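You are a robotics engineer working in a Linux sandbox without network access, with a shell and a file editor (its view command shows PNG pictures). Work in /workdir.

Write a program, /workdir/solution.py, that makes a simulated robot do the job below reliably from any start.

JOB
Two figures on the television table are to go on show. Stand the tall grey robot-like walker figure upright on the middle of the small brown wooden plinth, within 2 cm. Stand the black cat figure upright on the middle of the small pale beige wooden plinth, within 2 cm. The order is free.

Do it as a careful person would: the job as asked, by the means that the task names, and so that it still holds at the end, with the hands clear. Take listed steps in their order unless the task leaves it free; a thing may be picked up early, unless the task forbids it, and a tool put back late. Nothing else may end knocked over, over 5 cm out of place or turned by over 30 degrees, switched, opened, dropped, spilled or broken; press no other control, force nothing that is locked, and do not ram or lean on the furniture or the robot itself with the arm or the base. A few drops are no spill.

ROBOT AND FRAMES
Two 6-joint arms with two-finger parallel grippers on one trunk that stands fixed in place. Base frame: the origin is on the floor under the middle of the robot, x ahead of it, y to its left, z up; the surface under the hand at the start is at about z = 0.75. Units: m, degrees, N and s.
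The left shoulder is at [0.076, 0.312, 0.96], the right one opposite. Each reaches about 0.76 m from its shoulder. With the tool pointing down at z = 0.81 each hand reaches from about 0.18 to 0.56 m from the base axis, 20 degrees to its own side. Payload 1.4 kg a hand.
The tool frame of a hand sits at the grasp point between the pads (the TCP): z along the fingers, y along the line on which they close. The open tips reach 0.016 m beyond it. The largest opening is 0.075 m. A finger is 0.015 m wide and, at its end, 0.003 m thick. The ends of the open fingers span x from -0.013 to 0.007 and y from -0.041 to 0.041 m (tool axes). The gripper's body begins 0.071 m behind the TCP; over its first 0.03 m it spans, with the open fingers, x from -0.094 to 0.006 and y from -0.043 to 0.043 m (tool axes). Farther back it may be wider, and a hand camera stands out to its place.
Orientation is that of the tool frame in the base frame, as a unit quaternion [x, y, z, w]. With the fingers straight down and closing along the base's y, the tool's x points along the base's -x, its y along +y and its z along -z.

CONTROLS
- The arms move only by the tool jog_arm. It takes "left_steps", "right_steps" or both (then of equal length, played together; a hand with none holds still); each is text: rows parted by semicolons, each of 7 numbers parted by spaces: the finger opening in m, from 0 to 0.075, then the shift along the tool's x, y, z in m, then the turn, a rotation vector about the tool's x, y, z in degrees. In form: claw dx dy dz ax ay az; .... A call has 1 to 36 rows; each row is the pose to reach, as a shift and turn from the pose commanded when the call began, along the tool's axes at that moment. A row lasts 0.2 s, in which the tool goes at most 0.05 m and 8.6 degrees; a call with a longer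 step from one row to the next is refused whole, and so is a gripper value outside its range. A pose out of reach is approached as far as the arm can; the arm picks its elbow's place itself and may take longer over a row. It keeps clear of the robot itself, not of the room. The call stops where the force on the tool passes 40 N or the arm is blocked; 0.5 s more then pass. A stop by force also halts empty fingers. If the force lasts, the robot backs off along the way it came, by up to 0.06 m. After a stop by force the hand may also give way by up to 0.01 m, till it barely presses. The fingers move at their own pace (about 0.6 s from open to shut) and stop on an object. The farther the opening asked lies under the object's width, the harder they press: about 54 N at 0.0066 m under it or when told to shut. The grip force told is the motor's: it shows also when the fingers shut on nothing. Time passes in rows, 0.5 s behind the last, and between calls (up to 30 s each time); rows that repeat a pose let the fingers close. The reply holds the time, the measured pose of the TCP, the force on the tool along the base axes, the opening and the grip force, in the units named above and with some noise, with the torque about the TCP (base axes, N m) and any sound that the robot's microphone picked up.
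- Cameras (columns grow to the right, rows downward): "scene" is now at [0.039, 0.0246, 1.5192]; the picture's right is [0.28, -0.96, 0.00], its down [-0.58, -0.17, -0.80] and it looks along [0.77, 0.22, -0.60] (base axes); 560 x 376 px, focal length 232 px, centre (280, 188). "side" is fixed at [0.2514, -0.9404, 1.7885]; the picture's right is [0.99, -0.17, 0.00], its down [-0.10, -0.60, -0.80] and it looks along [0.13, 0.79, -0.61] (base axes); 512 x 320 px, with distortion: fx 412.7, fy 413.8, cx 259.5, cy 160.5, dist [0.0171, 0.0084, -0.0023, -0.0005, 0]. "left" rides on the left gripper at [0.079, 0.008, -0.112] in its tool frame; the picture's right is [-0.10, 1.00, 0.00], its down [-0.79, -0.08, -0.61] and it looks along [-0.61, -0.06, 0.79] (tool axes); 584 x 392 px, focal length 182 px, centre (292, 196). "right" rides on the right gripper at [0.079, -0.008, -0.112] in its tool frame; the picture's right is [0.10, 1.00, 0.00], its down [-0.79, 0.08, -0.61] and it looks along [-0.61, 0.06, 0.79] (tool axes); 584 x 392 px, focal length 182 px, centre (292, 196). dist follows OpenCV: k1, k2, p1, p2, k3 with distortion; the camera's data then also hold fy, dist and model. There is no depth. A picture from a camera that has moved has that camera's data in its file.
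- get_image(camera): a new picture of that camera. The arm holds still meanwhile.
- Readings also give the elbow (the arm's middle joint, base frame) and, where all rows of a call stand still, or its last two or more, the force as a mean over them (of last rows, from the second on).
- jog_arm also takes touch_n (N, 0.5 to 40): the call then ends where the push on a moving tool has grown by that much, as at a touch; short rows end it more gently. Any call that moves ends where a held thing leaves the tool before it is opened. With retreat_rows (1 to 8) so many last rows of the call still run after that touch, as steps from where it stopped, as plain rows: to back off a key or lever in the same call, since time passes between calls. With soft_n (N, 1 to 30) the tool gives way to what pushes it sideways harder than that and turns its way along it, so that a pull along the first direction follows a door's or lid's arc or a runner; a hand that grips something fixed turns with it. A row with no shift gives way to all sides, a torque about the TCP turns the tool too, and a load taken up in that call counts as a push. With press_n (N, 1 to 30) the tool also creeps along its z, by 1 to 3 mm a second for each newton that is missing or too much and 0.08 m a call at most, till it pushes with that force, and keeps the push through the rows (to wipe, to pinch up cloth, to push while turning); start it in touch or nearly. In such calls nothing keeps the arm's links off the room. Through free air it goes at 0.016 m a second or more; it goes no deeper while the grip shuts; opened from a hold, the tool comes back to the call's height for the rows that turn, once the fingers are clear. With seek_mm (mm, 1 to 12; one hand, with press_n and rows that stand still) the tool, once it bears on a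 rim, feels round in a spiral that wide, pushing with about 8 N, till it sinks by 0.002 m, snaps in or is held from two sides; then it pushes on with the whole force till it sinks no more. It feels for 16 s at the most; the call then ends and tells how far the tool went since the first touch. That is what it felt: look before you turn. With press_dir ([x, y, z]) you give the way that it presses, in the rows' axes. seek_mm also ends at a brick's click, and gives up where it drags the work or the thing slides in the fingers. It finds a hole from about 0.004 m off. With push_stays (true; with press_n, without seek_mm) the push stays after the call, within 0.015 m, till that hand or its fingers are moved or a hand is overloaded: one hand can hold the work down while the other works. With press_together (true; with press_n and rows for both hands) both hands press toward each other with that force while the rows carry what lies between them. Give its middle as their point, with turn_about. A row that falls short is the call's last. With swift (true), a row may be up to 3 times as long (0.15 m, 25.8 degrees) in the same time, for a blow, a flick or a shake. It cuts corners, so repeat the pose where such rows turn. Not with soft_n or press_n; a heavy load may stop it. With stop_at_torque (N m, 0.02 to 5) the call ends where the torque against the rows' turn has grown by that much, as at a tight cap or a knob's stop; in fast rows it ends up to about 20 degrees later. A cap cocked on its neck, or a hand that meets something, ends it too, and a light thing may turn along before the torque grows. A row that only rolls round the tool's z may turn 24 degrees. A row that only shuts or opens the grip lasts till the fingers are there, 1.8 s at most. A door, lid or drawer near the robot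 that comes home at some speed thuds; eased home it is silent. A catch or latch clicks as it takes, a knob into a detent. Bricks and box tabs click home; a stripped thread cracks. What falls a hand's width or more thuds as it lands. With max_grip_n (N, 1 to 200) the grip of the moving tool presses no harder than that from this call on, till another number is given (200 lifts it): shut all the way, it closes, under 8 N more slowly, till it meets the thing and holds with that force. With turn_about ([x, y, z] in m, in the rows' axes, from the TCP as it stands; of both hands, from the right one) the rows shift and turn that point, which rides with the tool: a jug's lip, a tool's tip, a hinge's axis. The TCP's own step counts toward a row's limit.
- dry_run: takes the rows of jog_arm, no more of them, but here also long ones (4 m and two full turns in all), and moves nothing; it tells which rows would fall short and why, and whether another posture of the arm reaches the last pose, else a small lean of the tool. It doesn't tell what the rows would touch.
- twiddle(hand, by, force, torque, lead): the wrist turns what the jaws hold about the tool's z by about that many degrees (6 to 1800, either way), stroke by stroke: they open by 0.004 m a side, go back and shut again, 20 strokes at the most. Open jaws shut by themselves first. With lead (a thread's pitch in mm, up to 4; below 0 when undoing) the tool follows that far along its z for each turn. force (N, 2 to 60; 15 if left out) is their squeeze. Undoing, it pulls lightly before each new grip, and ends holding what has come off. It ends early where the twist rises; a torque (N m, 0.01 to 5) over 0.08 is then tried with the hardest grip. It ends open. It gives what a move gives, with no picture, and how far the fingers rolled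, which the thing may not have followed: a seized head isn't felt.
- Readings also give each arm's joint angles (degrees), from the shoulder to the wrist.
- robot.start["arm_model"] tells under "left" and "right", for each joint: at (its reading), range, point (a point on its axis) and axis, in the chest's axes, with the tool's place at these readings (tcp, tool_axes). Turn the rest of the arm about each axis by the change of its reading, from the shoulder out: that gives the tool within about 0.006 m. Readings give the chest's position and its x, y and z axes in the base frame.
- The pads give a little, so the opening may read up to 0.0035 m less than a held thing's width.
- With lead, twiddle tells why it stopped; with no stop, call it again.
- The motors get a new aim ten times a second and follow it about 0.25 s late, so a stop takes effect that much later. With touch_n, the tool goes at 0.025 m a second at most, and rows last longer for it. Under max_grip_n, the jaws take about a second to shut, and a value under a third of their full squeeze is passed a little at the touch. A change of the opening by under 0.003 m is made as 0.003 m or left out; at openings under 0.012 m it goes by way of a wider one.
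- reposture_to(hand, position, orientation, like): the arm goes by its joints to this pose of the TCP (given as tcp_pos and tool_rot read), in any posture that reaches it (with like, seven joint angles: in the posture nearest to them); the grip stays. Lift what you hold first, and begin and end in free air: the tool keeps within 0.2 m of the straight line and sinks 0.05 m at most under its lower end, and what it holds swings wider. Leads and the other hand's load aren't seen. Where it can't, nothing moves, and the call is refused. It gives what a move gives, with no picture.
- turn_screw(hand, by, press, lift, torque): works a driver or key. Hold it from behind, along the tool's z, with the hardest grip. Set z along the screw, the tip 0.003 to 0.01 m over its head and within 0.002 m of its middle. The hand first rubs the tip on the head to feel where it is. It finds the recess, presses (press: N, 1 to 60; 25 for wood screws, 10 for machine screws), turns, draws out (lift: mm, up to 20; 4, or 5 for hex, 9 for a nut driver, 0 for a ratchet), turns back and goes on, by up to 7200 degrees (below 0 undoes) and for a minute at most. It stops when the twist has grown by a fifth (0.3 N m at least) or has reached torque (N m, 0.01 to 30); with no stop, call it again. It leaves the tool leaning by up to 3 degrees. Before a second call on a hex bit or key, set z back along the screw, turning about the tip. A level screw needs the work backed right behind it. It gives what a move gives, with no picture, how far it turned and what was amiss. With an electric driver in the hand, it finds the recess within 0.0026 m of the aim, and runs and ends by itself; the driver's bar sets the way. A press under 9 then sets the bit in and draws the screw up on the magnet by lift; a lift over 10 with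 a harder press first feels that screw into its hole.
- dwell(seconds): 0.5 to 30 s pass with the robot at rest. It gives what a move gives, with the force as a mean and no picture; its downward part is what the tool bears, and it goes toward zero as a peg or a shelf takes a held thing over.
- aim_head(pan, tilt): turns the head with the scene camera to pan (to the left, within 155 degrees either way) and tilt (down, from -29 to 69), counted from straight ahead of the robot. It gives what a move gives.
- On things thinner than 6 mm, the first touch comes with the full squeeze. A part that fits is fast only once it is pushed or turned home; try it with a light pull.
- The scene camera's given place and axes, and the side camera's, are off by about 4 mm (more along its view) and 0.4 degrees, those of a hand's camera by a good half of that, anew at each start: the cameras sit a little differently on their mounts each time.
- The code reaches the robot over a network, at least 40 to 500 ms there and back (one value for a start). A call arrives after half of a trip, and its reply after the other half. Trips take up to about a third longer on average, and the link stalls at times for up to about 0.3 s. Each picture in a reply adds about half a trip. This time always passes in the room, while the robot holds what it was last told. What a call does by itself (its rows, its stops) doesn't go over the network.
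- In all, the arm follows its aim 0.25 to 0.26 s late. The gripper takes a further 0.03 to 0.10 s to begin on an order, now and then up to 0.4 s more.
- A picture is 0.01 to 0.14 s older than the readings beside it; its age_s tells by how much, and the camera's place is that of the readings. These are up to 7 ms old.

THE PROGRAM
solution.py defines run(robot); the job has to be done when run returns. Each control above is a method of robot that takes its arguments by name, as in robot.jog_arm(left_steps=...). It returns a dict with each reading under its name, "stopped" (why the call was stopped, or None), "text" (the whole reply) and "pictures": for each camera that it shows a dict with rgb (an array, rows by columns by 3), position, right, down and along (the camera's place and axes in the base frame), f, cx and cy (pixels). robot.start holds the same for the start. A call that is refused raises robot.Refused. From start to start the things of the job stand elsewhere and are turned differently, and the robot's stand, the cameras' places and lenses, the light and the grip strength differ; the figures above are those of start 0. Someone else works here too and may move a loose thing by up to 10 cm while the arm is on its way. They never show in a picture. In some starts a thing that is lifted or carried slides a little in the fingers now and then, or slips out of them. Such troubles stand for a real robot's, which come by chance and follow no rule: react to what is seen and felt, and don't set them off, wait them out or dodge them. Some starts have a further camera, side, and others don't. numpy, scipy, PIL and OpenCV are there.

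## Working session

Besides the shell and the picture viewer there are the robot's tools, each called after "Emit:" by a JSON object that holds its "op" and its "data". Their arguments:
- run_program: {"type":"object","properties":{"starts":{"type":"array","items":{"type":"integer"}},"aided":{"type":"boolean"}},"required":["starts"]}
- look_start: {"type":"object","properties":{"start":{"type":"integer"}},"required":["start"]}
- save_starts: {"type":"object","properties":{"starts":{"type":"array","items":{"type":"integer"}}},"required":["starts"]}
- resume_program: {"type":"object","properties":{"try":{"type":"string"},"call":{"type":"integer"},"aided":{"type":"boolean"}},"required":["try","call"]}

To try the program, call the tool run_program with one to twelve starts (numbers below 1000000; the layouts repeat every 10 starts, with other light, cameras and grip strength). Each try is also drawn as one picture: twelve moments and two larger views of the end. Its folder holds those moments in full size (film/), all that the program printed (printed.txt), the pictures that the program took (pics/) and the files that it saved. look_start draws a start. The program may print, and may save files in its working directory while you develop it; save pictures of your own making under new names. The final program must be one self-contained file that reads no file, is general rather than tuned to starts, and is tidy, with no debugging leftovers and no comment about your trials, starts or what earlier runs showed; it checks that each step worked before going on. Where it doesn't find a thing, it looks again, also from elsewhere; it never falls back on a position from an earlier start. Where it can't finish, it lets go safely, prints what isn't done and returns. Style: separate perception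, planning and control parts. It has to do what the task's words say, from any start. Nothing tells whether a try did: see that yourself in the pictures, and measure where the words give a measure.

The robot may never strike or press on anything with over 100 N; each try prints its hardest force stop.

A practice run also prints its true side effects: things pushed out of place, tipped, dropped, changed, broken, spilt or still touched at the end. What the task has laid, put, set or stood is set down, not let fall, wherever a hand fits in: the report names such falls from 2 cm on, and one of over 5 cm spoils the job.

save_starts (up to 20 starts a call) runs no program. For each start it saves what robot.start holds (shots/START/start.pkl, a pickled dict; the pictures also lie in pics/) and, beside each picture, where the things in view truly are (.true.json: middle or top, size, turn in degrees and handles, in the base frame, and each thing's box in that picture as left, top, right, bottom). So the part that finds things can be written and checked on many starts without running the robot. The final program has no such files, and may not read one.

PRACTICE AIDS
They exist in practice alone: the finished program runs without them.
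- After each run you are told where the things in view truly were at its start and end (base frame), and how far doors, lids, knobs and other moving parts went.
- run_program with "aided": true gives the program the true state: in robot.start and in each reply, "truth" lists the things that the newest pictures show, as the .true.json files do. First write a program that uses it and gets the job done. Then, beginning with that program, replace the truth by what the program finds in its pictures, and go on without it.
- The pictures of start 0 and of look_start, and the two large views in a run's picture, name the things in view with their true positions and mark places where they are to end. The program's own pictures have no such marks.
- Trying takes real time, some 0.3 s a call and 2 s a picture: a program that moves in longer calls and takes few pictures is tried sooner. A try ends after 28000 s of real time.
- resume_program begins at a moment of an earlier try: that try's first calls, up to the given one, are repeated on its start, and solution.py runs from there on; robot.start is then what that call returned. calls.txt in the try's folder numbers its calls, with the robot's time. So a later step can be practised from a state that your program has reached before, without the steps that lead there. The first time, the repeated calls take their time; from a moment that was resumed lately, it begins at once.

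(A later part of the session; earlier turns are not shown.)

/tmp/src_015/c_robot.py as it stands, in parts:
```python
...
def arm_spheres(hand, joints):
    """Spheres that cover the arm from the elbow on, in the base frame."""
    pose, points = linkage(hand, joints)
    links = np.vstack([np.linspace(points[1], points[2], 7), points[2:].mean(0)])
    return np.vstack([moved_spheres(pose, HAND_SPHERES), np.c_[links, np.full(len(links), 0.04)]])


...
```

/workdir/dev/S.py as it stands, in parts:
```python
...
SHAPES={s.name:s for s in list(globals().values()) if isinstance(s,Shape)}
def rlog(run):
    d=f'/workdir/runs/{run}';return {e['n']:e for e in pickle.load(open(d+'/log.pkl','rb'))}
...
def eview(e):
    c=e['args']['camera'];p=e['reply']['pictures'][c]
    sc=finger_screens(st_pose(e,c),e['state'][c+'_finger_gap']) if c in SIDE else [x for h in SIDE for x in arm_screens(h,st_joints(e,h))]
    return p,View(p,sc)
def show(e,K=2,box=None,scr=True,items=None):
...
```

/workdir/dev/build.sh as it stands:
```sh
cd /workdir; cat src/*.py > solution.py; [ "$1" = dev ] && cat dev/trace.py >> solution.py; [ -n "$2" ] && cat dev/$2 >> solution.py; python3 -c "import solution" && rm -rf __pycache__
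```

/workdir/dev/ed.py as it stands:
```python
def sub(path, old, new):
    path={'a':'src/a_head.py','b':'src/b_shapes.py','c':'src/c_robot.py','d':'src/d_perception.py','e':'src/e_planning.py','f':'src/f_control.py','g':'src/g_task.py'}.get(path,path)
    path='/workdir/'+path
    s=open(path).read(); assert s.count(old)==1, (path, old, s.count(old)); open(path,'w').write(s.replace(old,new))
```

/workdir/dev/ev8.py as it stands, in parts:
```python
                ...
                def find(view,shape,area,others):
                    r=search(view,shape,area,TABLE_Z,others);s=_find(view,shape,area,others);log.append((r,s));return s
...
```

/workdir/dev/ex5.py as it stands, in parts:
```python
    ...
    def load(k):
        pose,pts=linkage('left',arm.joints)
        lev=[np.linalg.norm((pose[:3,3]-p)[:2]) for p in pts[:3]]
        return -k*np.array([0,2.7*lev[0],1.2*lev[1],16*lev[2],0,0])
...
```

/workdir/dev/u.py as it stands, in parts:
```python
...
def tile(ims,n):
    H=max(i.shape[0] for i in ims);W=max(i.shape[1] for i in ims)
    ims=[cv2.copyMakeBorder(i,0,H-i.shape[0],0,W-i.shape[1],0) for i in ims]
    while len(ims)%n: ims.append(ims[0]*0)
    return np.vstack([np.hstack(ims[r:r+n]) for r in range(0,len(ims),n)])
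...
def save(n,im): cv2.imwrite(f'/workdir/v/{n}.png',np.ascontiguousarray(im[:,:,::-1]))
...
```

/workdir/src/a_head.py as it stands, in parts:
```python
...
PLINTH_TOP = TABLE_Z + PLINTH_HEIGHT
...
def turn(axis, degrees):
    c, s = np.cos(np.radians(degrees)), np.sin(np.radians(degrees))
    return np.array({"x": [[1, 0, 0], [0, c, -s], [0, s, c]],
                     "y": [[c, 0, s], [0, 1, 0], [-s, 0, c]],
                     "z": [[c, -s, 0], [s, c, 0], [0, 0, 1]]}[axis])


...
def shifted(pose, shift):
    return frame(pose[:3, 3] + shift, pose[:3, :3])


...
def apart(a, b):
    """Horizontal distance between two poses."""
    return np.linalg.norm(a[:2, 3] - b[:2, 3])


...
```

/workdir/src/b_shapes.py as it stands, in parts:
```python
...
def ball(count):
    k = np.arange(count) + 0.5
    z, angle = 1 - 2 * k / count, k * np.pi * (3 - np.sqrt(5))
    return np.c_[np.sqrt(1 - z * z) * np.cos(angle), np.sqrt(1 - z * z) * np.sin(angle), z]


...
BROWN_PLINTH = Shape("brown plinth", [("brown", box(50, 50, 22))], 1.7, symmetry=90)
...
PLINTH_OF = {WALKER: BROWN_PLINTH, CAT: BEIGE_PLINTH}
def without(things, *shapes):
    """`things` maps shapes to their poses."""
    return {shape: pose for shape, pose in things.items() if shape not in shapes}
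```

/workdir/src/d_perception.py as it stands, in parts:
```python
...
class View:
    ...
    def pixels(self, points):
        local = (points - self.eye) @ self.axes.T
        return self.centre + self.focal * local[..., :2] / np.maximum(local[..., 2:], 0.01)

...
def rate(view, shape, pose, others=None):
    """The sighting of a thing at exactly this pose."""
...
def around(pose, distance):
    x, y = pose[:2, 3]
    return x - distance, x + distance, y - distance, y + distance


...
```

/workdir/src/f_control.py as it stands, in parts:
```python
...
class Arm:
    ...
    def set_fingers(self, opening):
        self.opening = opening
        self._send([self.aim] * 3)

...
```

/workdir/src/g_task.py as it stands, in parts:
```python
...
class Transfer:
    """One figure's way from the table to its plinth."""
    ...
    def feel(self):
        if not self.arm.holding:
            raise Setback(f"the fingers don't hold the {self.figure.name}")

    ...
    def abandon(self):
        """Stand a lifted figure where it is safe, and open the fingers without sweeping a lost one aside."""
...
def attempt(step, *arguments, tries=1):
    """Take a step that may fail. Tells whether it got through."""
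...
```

```bash
cd /workdir/dev; cat ev7.py; echo ------; head -30 ev6.py; grep -n "^#4[6-9] \|^#5[0-3] " ../runs/040_start124/trace.txt | grep -v "fit " | cut -c1-200;  grep "^#3[3-9] " ../runs/040_start120/trace.txt | grep -v "fit " | cut -c1-200
```

```text
from S import *
rng=np.random.default_rng(0);R={}
for d in sorted(sum((glob.glob(f'/workdir/runs/{p}*') for p in sys.argv[1:]),[])):
    r=os.path.basename(d);L=rlog(r);th={}
    for n,e in L.items():
        if e['control']!='get_image' or e['args']['camera']!='scene': continue
        W=truth(e['reply'].get('truth') or [])
        p,v=eview(e)
        parked=all(np.abs(st_joints(e,h)-park_joints(h)).max()<5 for h in SIDE)
        if parked:
            th={}
            for sh in W:
                s=fit(v,sh,W[sh],[.008,.008,0,0,0,0],(1,0),W,spin=5,draws=200)
                if s and s.score>sh.least_score: th[sh]=(s.pose,W[sh])
            continue
        for sh,(pose,t) in th.items():
            if sh not in W or np.linalg.norm(W[sh][:3,3]-t[:3,3])>.002 or pose[2,3]>TABLE_Z+.01: continue
            if 'plinth' in sh.name and any(f in W and apart(W[f],t)<.03 and W[f][2,3]<PLINTH_TOP+.002 for f in PLINTH_OF): continue
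            o={k:(th[k][0] if k in th and apart(th[k][1],W[k])<.002 else W[k]) for k in W if k is not sh}
            s=rate(v,sh,pose,o)
            if s and s.shown>.3: R.setdefault((sh.name,'there'),[]).append((s.score/sh.least_score/s.shown,r,n))
            a=rng.uniform(0,360);q=shifted(pose,turn('z',a)[:,0]*rng.uniform(.04,.1))
            if q[0,3]<.38 or any(apart(q,x)<.06 for x in o.values()): continue
            s=rate(v,sh,q,o)
            if s and s.shown>.3: R.setdefault((sh.name,'gone'),[]).append((s.score/sh.least_score/s.shown,r,n))
for k in sorted(R):
    x=sorted(R[k]);print(k,len(x),np.percentile([a[0] for a in x],[0,1,5,50,90,95,99,100]).round(2),[(r[4:],n) for _,r,n in x[:2]] if k[1]=='there' else '')
------
# find_again / find_carried on logged scene pictures, with and without pretended moves
from S import *
from multiprocessing import Pool
def job(run):
    L=rlog(run);out=[];rng=np.random.default_rng(1)
    for n,e in L.items():
        if e['control']!='get_image' or e['args']['camera']!='scene': continue
        notes=[x for x in e['notes'] if x[3]]
        if not notes: continue
        p,v=eview(e)
        for name,guess,s,o in notes:
            sh=SHAPES[name];o={SHAPES[k]:x for k,x in o.items()};a=rng.uniform(0,360)
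            if guess[2,3]>TABLE_Z+.005:
                if not s or s[1]<.7*sh.least_score or s[2]<.12 or sys.argv[1]!='c': continue
                d=rng.uniform(.012,.03);r0=find_carried(v,sh,guess,o,True);r1=find_carried(v,sh,shifted(guess,d*turn('z',a)[:,0]),o,True)
                out.append(('c',run,n,name,s[2],*[-1 if r is None else 1000*apart(r,s[0]) for r in(r0,r1)],d))
            elif sys.argv[1]=='a' and (not s or s[2]<.7 or rng.random()<.1):
                d=rng.choice([.02,.035,.06,.09]);g=shifted(guess,d*turn('z',a)[:,0]);r0=find_again(v,sh,guess,o);r1=find_again(v,sh,g,o)
                out.append(('a',run,n,name,s[2] if s else 0,*[-1 if r is None else 1000*apart(r,guess) for r in(r0,r1)],d))
    return out
if __name__=='__main__':
    runs=[os.path.basename(d) for p in sys.argv[2:] for d in sorted(glob.glob(f'/workdir/runs/{p}*'))]
    R=sum(Pool(2).map(job,runs,1),[]);pickle.dump(R,open('ev6.pkl','wb'))
    for name in SHAPES:
        for lo,hi in((0,.3),(.3,.5),(.5,.7),(.7,1.1)):
            A=[r for r in R if r[3]==name and lo<=r[4]<hi]
            if A: print(name,lo,len(A),'| unmoved wrong',[(r[1][1:].replace('start',''),r[2],round(r[5])) for r in A if not 0<=r[5]<(6 if r[0]=='c' else 12)][:6],'| moved: found %d gone %d wrong %d'%(sum(0<=r[6]<10 for r in A),sum(r[6]<0 for r in A),sum(r[6]>=10 for r in A)),[(round(r[7]*1000),round(r[6])) for r in A if r[6]>=10 and (lo>0 or r[0]=='c')][:7])
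55:#47 t56   look (2 calls) head in hand [-7 -1 -7] gap 32.8 foot [490 161 994] lean 0.1 
56:#48 t59   go (1 calls) left at [430 195 1166] off [-1 -0 2] 0.4deg J3 122 lag [-1 -12 -2 -38 1 2] F [2 -1 -2]
59:#50 t59    search brown plinth 1.92/0.47 [418 205] y1 0.98/0.82 [544 180] y31 0.63/0.81 [482 154] y11 
60:#50 t59   look (2 calls) head in hand [-7 -1 -7] gap 32.4 foot [421 203 997] lean 0.1 
61:#50 t59 Transfer.set_down
62:#51 t61   go (1 calls) left at [427 197 1156] off [0 1 -2] 0.3deg J3 125 lag [1 -13 -4 -45 2 0] F [2 -2 -0]
65:#53 t61    search brown plinth 1.00/0.84 [543 183] y28 0.52/0.80 [481 158] y14 0.26/0.78 [351 223] y0 
66:#53 t61   look (2 calls) head in hand [-7 -1 -7] gap 32.4 foot [414 204 987] lean 0.3 
#34 t44    search walker []
#34 t44    search brown plinth 1.95/0.40 [425 321] y0 
#34 t44   look (2 calls) head in hand [-5 -1 -8] gap 47.5 foot [546 120 991] lean 0.2 
#34 t44 Transfer.carry
#35 t46   go (1 calls) left at [547 102 1076] off [-2 -1 1] 0.4deg J3 92 lag [1 -14 -1 -27 -2 -0] F [7 -3 1]
#37 t46    search walker []
#37 t46    search brown plinth 2.52/0.33 [426 321] y0 0.21/0.67 [484 240] y-1 
#37 t46   look (2 calls) head in hand [-5 -1 -8] gap 47.5 foot [526 112 996] lean 0.1 
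#38 t49   go (1 calls) left at [468 74 1075] off [2 2 1] 0.5deg J3 107 lag [4 -14 -1 -24 3 2] F [7 -3 1]
```

```bash
cd /workdir/dev; cat > ev9.py <<'E'
# collect find_again evidence for plinths in mid-transfer scene pictures
from S import *
from multiprocessing import Pool
def job(run):
    L=rlog(run);out=[];rng=np.random.default_rng(1);th={}
    for n,e in L.items():
        if e['control']!='get_image' or e['args']['camera']!='scene': continue
        if L[n-1]['control']=='aim_head':
            th={}
            for name,g,s,o in e['notes']:
                sh=SHAPES[name]
                if s and s[1]>sh.least_score and s[2]>.75 and sh not in th: th[sh]=s[0]
            continue
        for name,g,s,o in e['notes']:
            if o and s and name in('cat','walker'): th[SHAPES[name]]=s[0]
        p,v=None,None
        for fig,sh in PLINTH_OF.items():
            if sh not in th or (fig in th and apart(th[fig],th[sh])<.03 and abs(th[fig][2,3]-PLINTH_TOP)<.002): continue
            if v is None: p,v=eview(e)
            o=without(th,sh);r=rate(v,sh,th[sh],o)
            if r and r.shown>.8 and r.score>1.2*sh.least_score and rng.random()<.85: continue
            for d in (0,rng.choice([.018,.03,.05,.07,.095])):
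                g=shifted(th[sh],d*turn('z',rng.uniform(0,360))[:,0]);t=rate(v,sh,g,o)
                f=find(v,sh,around(g,.12),o)
                out.append(dict(run=run,n=n,name=sh.name,d=d,q=t.score/sh.least_score if t else 0,sh=t.shown if t else 0,true_shown=r.shown if r else 0,
                  f=f and (f.score/sh.least_score,f.shown,apart(f.pose,g),apart(f.pose,th[sh]))))
    return out
runs=[os.path.basename(d) for p in sys.argv[1:] for d in sorted(glob.glob(f'/workdir/runs/{p}*')) if '119' not in d]
R=sum(Pool(2).map(job,runs,1),[]);pickle.dump(R,open('ev9.pkl','wb'));print(len(R))
E
time python3 ev9.py 040 038 037 021
cat > ev9b.py <<'E'
import pickle
R=pickle.load(open('ev9.pkl','rb'))
def old(r):
    q,sh,f=r['q'],r['sh'],r['f']
    if q>1.2 and sh>.5: return 'keep'
    if f: return 'new' if f[1]>.8 or f[2]>(.025 if q>.6 else .01) else 'keep'
    return 'gone' if sh>.3 and q<.4*sh else 'keep'
def new(r):
    q,sh,f=r['q'],r['sh'],r['f']
    if q>1.2 and sh>.5: return 'keep'
    gone=sh>.3 and q<.4*sh
    if f and f[2]<.125: return 'new' if f[1]>.8 or f[2]>.025 or gone else 'keep'
    return 'gone' if gone else 'keep'
for rule in(old,new):
    print(rule.__name__)
    for d in sorted({r['d'] for r in R}):
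        A=[r for r in R if r['d']==d];ok=gone=kept=0;bad=[]
        for r in A:
            k=rule(r);err=r['f'][3] if k=='new' else d
            if k=='gone': gone+=1
            elif err<.008: ok+=1
            elif k=='keep': kept+=r['true_shown']>.3
            else: bad.append((r['run'][1:].replace('start',''),r['n'],round(err*1000),round(r['q'],2),round(r['sh'],2)))
        print(' ',d,len(A),'ok',ok,'gone',gone,'missed though shown',kept,'wrong',len(bad),bad[:5])
E
python3 ev9b.py
```

```text
670
old
  0 335 ok 333 gone 2 missed though shown 0 wrong 0 []
  0.018 100 ok 74 gone 12 missed though shown 5 wrong 0 []
  0.03 35 ok 18 gone 10 missed though shown 6 wrong 0 []
  0.05 89 ok 49 gone 33 missed though shown 0 wrong 5 [('40_120', 34, 15, -0.02, np.float64(0.54)), ('40_125', 11, 11, 0, 0), ('38_110', 33, 16, -0.02, np.float64(0.73)), ('37_20', 38, 15, -0.03, np.float64(0.7)), ('21_100', 36, 9, -0.04, np.float64(0.68))]
  0.07 73 ok 39 gone 20 missed though shown 8 wrong 4 [('40_120', 37, 16, 0, 0), ('38_110', 36, 16, 0, 0), ('37_20', 41, 16, 0, 0), ('21_100', 40, 8, 0, 0)]
  0.095 38 ok 17 gone 18 missed though shown 1 wrong 2 [('40_120', 19, 10, -0.04, np.float64(1.0)), ('38_113', 111, 189, -0.04, np.float64(1.0))]
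new
  0 335 ok 333 gone 2 missed though shown 0 wrong 0 []
  0.018 100 ok 57 gone 12 missed though shown 22 wrong 0 []
  0.03 35 ok 18 gone 10 missed though shown 6 wrong 0 []
  0.05 89 ok 49 gone 33 missed though shown 0 wrong 5 [('40_120', 34, 15, -0.02, np.float64(0.54)), ('40_125', 11, 11, 0, 0), ('38_110', 33, 16, -0.02, np.float64(0.73)), ('37_20', 38, 15, -0.03, np.float64(0.7)), ('21_100', 36, 9, -0.04, np.float64(0.68))]
  0.07 73 ok 39 gone 20 missed though shown 8 wrong 4 [('40_120', 37, 16, 0, 0), ('38_110', 36, 16, 0, 0), ('37_20', 41, 16, 0, 0), ('21_100', 40, 8, 0, 0)]
  0.095 38 ok 17 gone 18 missed though shown 1 wrong 2 [('40_120', 19, 10, -0.04, np.float64(1.0)), ('38_113', 111, 189, -0.04, np.float64(1.0))]
real	1m38.483s
user	2m43.522s
sys	0m2.953s
```

```bash
cd /workdir/dev; python3 - <<'E'
import pickle
R=pickle.load(open('ev9.pkl','rb'))
print([(r['run'],r['n'],r['name'],round(r['q'],2),round(r['sh'],2)) for r in R if r['d']==0 and not r['f'] and r['sh']>.3 and r['q']<.4*r['sh']])
from ed import sub
sub('d','''    found = find(view, shape, around(pose, 0.12), others)
    if found:
''','''    found = find(view, shape, around(pose, 0.12), others)
    if found and apart(found.pose, pose) < 0.125:
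''')
sub('g','''        transfer = Transfer(lookout, grip)
        if not attempt(transfer.run):
            transfer.abandon()
            failed += [grip] * (not transfer.sighted)
        attempt(withdraw, transfer.arm, lookout.things, tries=2)
        attempt(lookout.survey)
''','''        transfer = Transfer(lookout, grip)
        placed = attempt(transfer.run)
        if not placed:
            transfer.abandon()
            if not transfer.sighted:
                failed.append(grip)
        attempt(withdraw, transfer.arm, lookout.things, tries=2)
        attempt(lookout.survey)
        if transfer.gripped and not placed and grip.figure not in lookout.things:
            print(f"The {grip.figure.name} isn't seen standing any more, and may lie in the way.")
            break
''')
sub('g','''        self.aloft = False
        self.sighted = False  # by the head's camera, since it was gripped
''','''        self.gripped = False
        self.aloft = False
        self.sighted = False  # by the head's camera, since it was gripped
''')
sub('g','''        arm.set_fingers(handle.squeeze)
        self.feel()
''','''        arm.set_fingers(handle.squeeze)
        self.gripped = True
        self.feel()
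''')
E
grep -v "fit scene\|fit left\|fit right\|search loud\|search tent" ../runs/041_start44/trace.txt | cut -c1-170 | sed -n '/DROP cat/,$p' | grep -v "search walker\|leaning? walker" | head -60
```

```text
[('040_start125', 43, 'brown plinth', 0.23, np.float64(0.59)), ('040_start125', 52, 'brown plinth', 0.03, np.float64(0.34))]
#103 t133   ! DROP cat at 53
Setback: the fingers don't hold the cat.
#104 t134 Transfer.abandon
#105 t136   go (1 calls) right at [459 -27 1113] off [3 0 -2] 0.5deg J3 94 lag [-1 -9 -3 3 -6 -1] F [0 -0 -2]
#107 t138   go (2 calls) right at [400 -81 1144] off [0 -0 0] 0.1deg J3 101 lag [0 -6 6 6 0 -1] F [2 2 2]
#109 t141   go (2 calls) right at [355 -122 1175] off [0 -0 2] 0.2deg J3 99 lag [-3 -9 4 -2 -6 -4] F [-1 2 -3]
#111 t145   park (2 calls) right
#113 t146    search cat 0.02/1.00 [431 10] y85 0.01/1.00 [424 13] y27 0.01/0.99 [424 9] y26 err [-18 70 14] tilt 21
#113 t146    search cat 0.84/1.00 [788 -187] y-120 0.77/1.00 [777 -180] y1 0.70/1.00 [763 -180] y34 err [339 -127 -8] tilt 21
#113 t146    search beige plinth 2.55/1.00 [442 17] y1 1.03/1.00 [300 -94] y-22 0.59/1.00 [430 204] y-0 err [9 2 0] tilt 0
#113 t146    search brown plinth 2.38/1.00 [430 205] y0 1.26/1.00 [324 -338] y4 0.31/1.00 [601 118] y32 err [10 5 0] tilt 0
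#113 t146    search cat 0.39/1.00 [536 158] y-163 0.28/1.00 [516 151] y23 0.21/1.00 [516 157] y122 err [87 218 -8] tilt 21
#113 t146    leaning? cat False
#113 t146    search cat 0.66/0.99 [466 -50] y-122 0.57/0.95 [468 -45] y17 0.42/1.00 [459 -59] y-105 err [17 9 -8] tilt 21
#113 t146   ! leaning cat [460 -32 968] 21 err [11 28 5] tilt 21
#115 t156    search cat 0.80/1.00 [465 -50] y-125 0.53/0.93 [463 -44] y-47 0.51/0.92 [464 -35] y160 err [16 9 -8] tilt 21
#115 t156   ! leaning cat [455 -33 968] 20 err [6 27 5] tilt 21
#117 t161    search cat 0.53/0.97 [472 -48] y-119 0.50/0.96 [472 -45] y-67 0.46/0.95 [474 -41] y112 err [23 12 -8] tilt 21
#117 t161   ! leaning cat [464 -32 967] 21 err [14 28 4] tilt 21
#124 t176   park (2 calls) left
#128 t184   park (2 calls) right
#128 t184 PLAN cat left cost 0.1 pitch 32 az -39
#128 t184 Transfer.take
#130 t190    search brown plinth 0.89/0.36 [526 261] y2 0.18/1.00 [361 68] y-2 err [106 61 0] tilt 0
#132 t193   go (2 calls) left at [381 8 1118] off [1 1 2] 0.6deg J3 93 lag [-2 8 0 -1 1 -5] F [0 -0 2]
#133 t193    search beige plinth 2.53/0.43 [443 16] y-0 0.27/0.84 [360 74] y2 0.21/1.00 [361 23] y2 err [10 1 0] tilt 0
#133 t193    search brown plinth 1.24/0.42 [430 207] y1 0.18/0.52 [361 100] y-1 err [10 7 0] tilt 0
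#134 t193    hand cat score 1.34 d [-20 -3 14] lean 18.5 err [-10 20 17] tilt 21
#136 t198   go (2 calls) left at [395 -40 1110] off [-0 -1 0] 0.1deg J3 58 lag [2 8 -10 7 4 -2] F [-4 7 -7]
#137 t198    search beige plinth 2.61/0.30 [442 19] y7 0.30/0.63 [361 44] y0 0.25/0.80 [361 17] y3 err [9 4 0] tilt 0
#137 t198    search brown plinth []
#138 t198    hand cat score 1.41 d [3 -6 -10] lean 19.6 err [-9 16 8] tilt 21
#144 t207   go (6 calls) left at [446 -70 1061] off [-1 -0 -1] 0.3deg J3 49 lag [2 -10 2 -5 5 1] F [6 -6 3]
#145 t207    hand cat score 1.60 d [8 6 4] lean 20.0 err [-17 19 12] tilt 22
#147 t210   go (2 calls) left at [452 -65 1060] off [1 0 1] 0.4deg J3 50 lag [-3 3 0 0 -1 -2] F [4 -6 4]
#148 t210    hand cat score 1.60 d [10 4 -1] lean 20.5 err [-20 21 12] tilt 24
#151 t214   go (3 calls) left at [460 -61 1059] off [0 1 1] 0.1deg J3 50 lag [-2 5 -8 5 -1 -2] F [-3 2 -3]
#152 t214    hand cat score 1.55 d [6 4 3] lean 20.0 err [-25 19 14] tilt 25
#154 t218   go (2 calls) left at [463 -61 1061] off [0 -0 0] 0.3deg J3 47 lag [-3 7 -3 3 -5 -3] F [-9 10 -7]
#155 t219   set_fingers (1 calls) gap 0.0475 at [464 -61 1061]
#156 t219    hand cat score 1.69 d [-3 -3 -0] lean 20.1 err [-22 21 14] tilt 26
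#156 t219 Transfer.lift
#159 t226   go (2 calls) left at [462 -26 1095] off [-1 0 3] 0.2deg J3 76 lag [-1 -3 -7 -17 -0 5] F [-5 3 -6]
#161 t226    search brown plinth 1.78/0.56 [429 208] y1 0.07/0.70 [505 144] y81 err [9 8 0] tilt 0
#161 t226   look (2 calls) head in hand [-2 -2 -8] gap 46.8 foot [463 -26 998] lean 0.2 err [-1 5 3] tilt 11
#161 t226 Transfer.carry
#162 t229   go (1 calls) left at [442 16 1092] off [1 -0 -1] 0.5deg J3 88 lag [-3 -15 3 -27 1 3] F [5 -4 2]
#164 t229    search beige plinth 3.15/0.43 [441 18] y1 0.21/0.95 [360 64] y1 err [9 1 0] tilt 0
#164 t229    search brown plinth 1.59/0.76 [429 206] y5 0.10/0.31 [508 165] y-25 err [9 6 0] tilt 0
#164 t229   look (2 calls) head in hand [-2 -2 -8] gap 46.8 foot [441 16 994] lean 0.3 err [-3 6 3] tilt 11
#164 t229 Transfer.set_down
#169 t235   lower (5 calls) [11 35] -> True at [442 14 1080]
#172 t236    search brown plinth 1.70/0.63 [430 207] y1 err [10 7 0] tilt 0
#172 t236   look (2 calls) head in hand [-2 -2 -8] gap 46.8 foot [445 15 977] lean 0.2 err [-2 4 -4] tilt 11
#172 t236 Transfer.let_go
#174 t239   go (1 calls) left at [442 14 1086] off [0 -1 1] 0.4deg J3 90 lag [2 2 -6 3 -1 1] F [-4 3 -3]
#174 t239   release (2 calls) gap 0.0747 at [442 14 1086]
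#176 t242   go (2 calls) left at [377 61 1116] off [-1 -0 0] 0.2deg J3 99 lag [1 -4 2 7 1 2] F [3 -2 4]
#178 t244   go (2 calls) left at [330 99 1144] off [0 2 -1] 0.7deg J3 99 lag [2 -3 -4 2 4 5] F [-1 3 -5]
#180 t249   park (2 calls) left
```

```bash
cd /workdir/dev; cat > t.py <<'E'
from S import *
ims=[]
for run,n in (('040_start125',43),('040_start125',52),('040_start120',37)):
    L=rlog(run);P=[s[0] for nm,g,s,o in L[9 if L[9]['notes'] else 8]['notes'] if nm=='brown plinth'] 
    if not P: P=[s[0] for e in L.values() for nm,g,s,o in e['notes'] if nm=='brown plinth']
    p,v=eview(L[n]);u=v.pixels(P[0][None,:3,3])[0].astype(int)
    ims.append(show(L[n],K=5,box=(u[0]-55,u[1]-55,u[0]+55,u[1]+35),items=[(BROWN_PLINTH,P[0])]))
save('a',tile(ims,3))
E
python3 t.py; grep -n "PLAN\|^#43\|^#52" ../runs/040_start125/trace.txt | cut -c1-150
```

```text
10:#9 t12 PLAN cat left cost 0.1 pitch 25 az -31
53:#43 t54    fit scene cat score 1.60 shown 0.18 at [456 6 993] d [-0 -1 0] lean 4.0 
54:#43 t54    search walker 2.05/0.38 [680 41] y167 2.02/0.37 [680 41] y-18 1.96/0.37 [685 41] y-18 
55:#43 t54    search beige plinth 2.83/0.43 [457 5] y65 0.46/0.33 [489 73] y7 0.23/1.00 [351 33] y2 
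56:#43 t54    search brown plinth []
57:#43 t54   look (2 calls) head in hand [-6 1 -4] gap 42.9 foot [456 6 993] lean 0.1 
58:#43 t54 Transfer.set_down
61:#52 t62    fit scene cat score 1.35 shown 0.16 at [457 5 977] d [-1 1 0] lean 4.4 
62:#52 t62    search brown plinth 0.02/0.74 [338 209] y38 
63:#52 t62   look (2 calls) head in hand [-6 1 -4] gap 42.9 foot [457 4 977] lean 0.5 
64:#52 t62 Transfer.let_go
75:#61 t74 PLAN walker left cost 0.8 pitch 6 az -35
148:#131 t139 PLAN None
```

View /workdir/v/a.png

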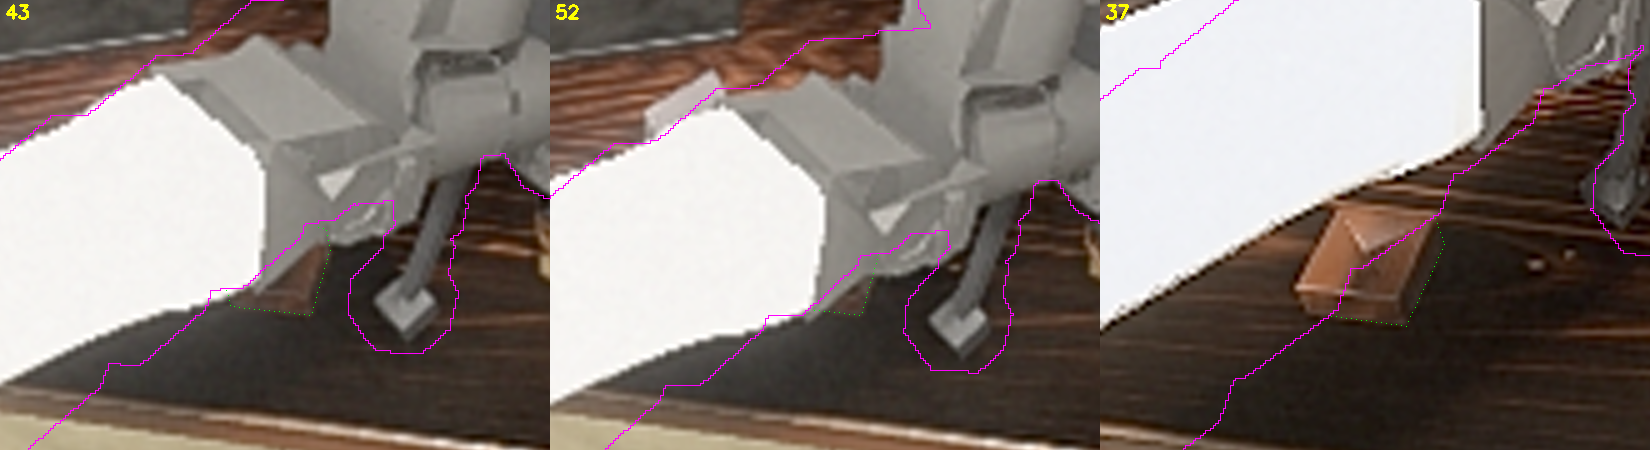

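```bash
cd /workdir/dev; python3 - <<'E'
from ed import sub
sub('c','''    return [sphere[:3] + (sphere[3] + 0.004) * ball(30) for sphere in arm_spheres(hand, joints)] + [upper_arm]
''','''    wrist = np.vstack([points[2] + 0.056 * ball(30), points[3] + 0.05 * ball(30)])
    return [sphere[:3] + (sphere[3] + 0.004) * ball(30) for sphere in arm_spheres(hand, joints)] + [upper_arm, wrist]
''')
E
cat > t.py <<'E'
from S import *
ims=[]
for run,n in (('040_start125',43),('040_start125',52),('040_start124',50),('040_start129',112),('040_start122',90),('040_start128',40)):
    L=rlog(run)
    while L[n]['control']!='get_image' or L[n]['args']['camera']!='scene': n-=1
    ims.append(show(L[n],K=2,box=(110,80,430,300),items=[]))
save('a',tile(ims,3))
E
python3 t.py; python3 ev9.py 040 038 037 021; python3 ev9b.py | head -7 | cut -c1-90
```

```text
670
old
  0 335 ok 335 gone 0 missed though shown 0 wrong 0 []
  0.018 100 ok 74 gone 12 missed though shown 5 wrong 0 []
  0.03 35 ok 17 gone 10 missed though shown 5 wrong 0 []
  0.05 89 ok 47 gone 34 missed though shown 0 wrong 5 [('40_120', 34, 15, -0.02, np.float6
  0.07 73 ok 39 gone 20 missed though shown 8 wrong 4 [('40_120', 37, 16, 0, 0), ('38_110'
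  0.095 38 ok 17 gone 18 missed though shown 1 wrong 2 [('40_120', 19, 10, -0.04, np.float
```

View /workdir/v/a.png

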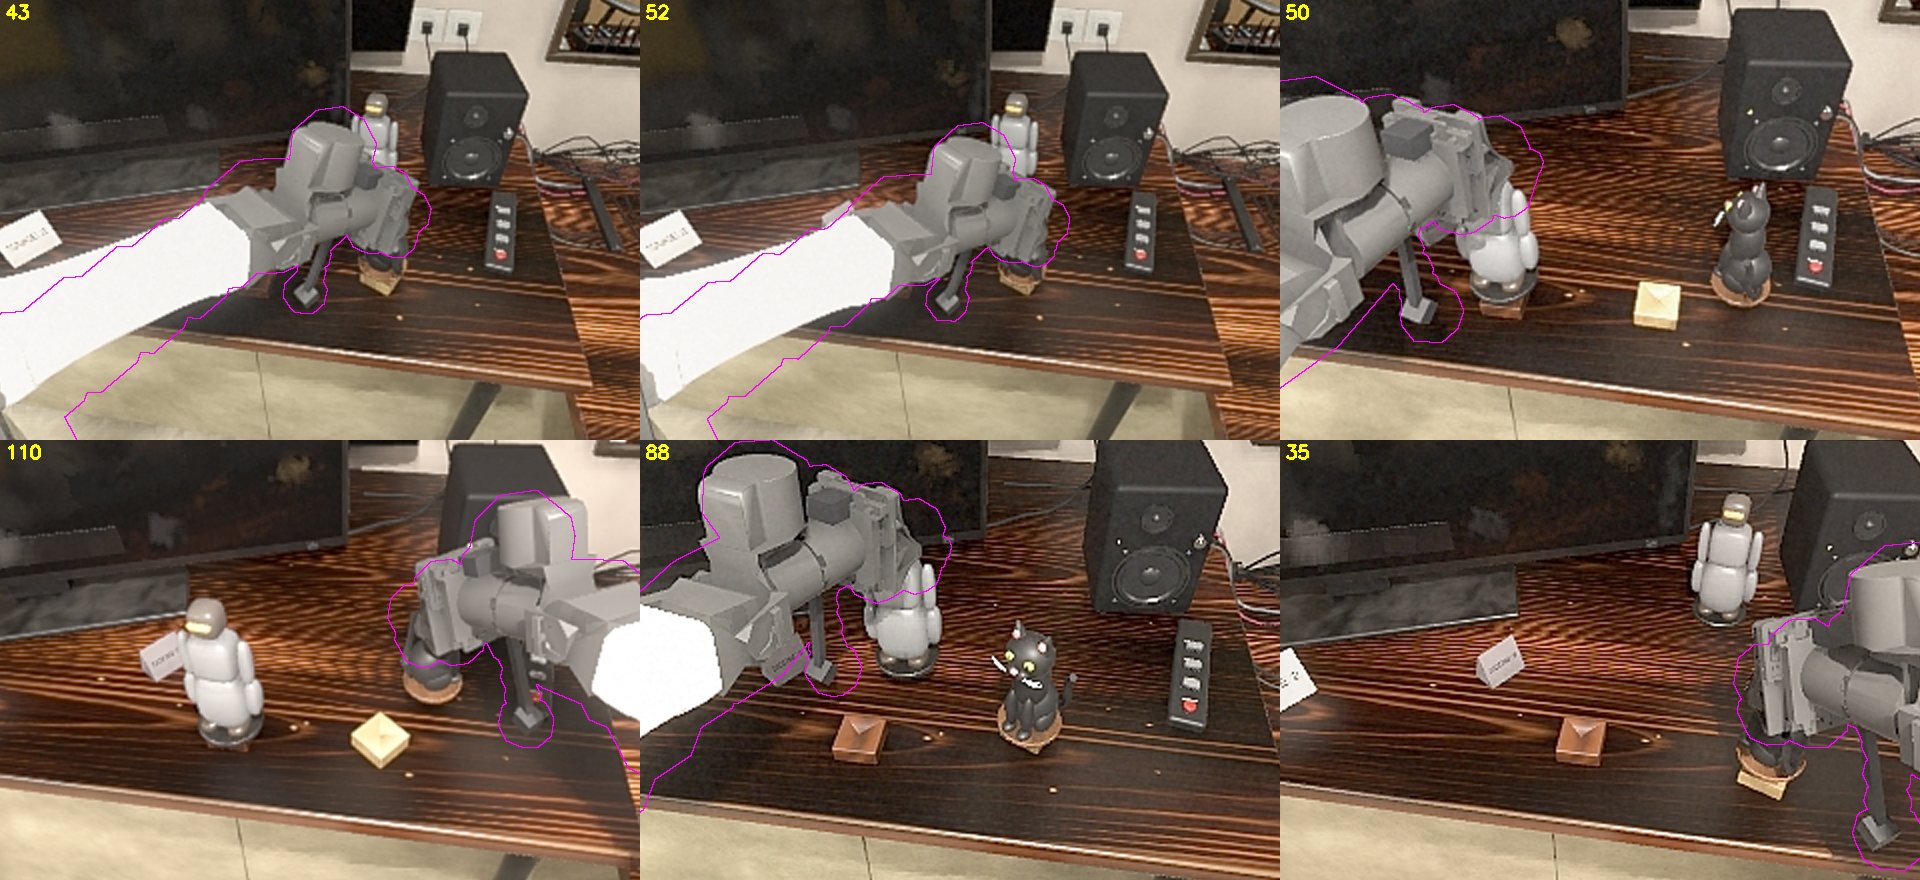

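```bash
cd /workdir; sh dev/build.sh; cp -r src dev/old/src_042; wc -l solution.py; awk 'length>120' solution.py; grep -n "open(\|pickle\|truth\|print(\|import " solution.py; python3 -m pyflakes solution.py 2>&1 | head; python3 - <<'E'
import ast,re
src=open('/workdir/solution.py').read();t=ast.parse(src)
names=[n.name for n in ast.walk(t) if isinstance(n,(ast.FunctionDef,ast.ClassDef))]+[x.id for n in t.body if isinstance(n,ast.Assign) for y in n.targets for x in ast.walk(y) if isinstance(x,ast.Name)]
print('used once:',[n for n in names if len(re.findall(r'\b'+n+r'\b',src))<2])
for f in ast.walk(t):
    if isinstance(f,ast.FunctionDef):
        used={n.id for n in ast.walk(f) if isinstance(n,ast.Name)}
        for a in f.args.args:
            if a.arg not in used and a.arg!='self': print('unused arg',f.name,a.arg)
E
tail -45 solution.py
```

```text
1429 solution.py
9:import itertools
10:from collections import namedtuple
12:import cv2
13:import numpy as np
14:from scipy.spatial import ConvexHull
15:from scipy.spatial.transform import Rotation
1390:            print(f"Setback: {setback}.")
1424:            print(f"The {grip.figure.name} isn't seen standing any more, and may lie in the way.")
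1427:        print(f"Not done: the {figure.name} isn't seen on the middle of the {PLINTH_OF[figure].name}.")
python3.13: No module named pyflakes
used once: []
    for _ in range(tries):
        try:
            step(*arguments)
            return True
        except Setback as setback:
            print(f"Setback: {setback}.")
    return False


def withdraw(arm, things):
    """Draw the open hand away from whatever is between its fingers, and park it."""
    if not arm.parked:
        for pose in plan_exit(arm.hand, arm.pose, things):
            arm.go(pose, within=0.01, step=0.02)
        arm.park()


def run(robot):
    link = Link(robot)
    arms = {hand: Arm(link, hand) for hand in SIDE}
    lookout, failed = Lookout(link, arms), []
    for arm in arms.values():
        attempt(arm.park, tries=2)
    attempt(lookout.survey)
    for _ in range(ROUNDS):
        figures = [figure for figure in unfinished(lookout.things)
                   if figure in lookout.things and PLINTH_OF[figure] in lookout.things]
        grip = plan_next(figures, lookout.things, lookout.eye, failed)
        if grip is None:
            break
        transfer = Transfer(lookout, grip)
        placed = attempt(transfer.run)
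        if not placed:
            transfer.abandon()
            if not transfer.sighted:
                failed.append(grip)
        attempt(withdraw, transfer.arm, lookout.things, tries=2)
        attempt(lookout.survey)
        if transfer.gripped and not placed and grip.figure not in lookout.things:
            print(f"The {grip.figure.name} isn't seen standing any more, and may lie in the way.")
            break
    for figure in unfinished(lookout.things):
        print(f"Not done: the {figure.name} isn't seen on the middle of the {PLINTH_OF[figure].name}.")
```

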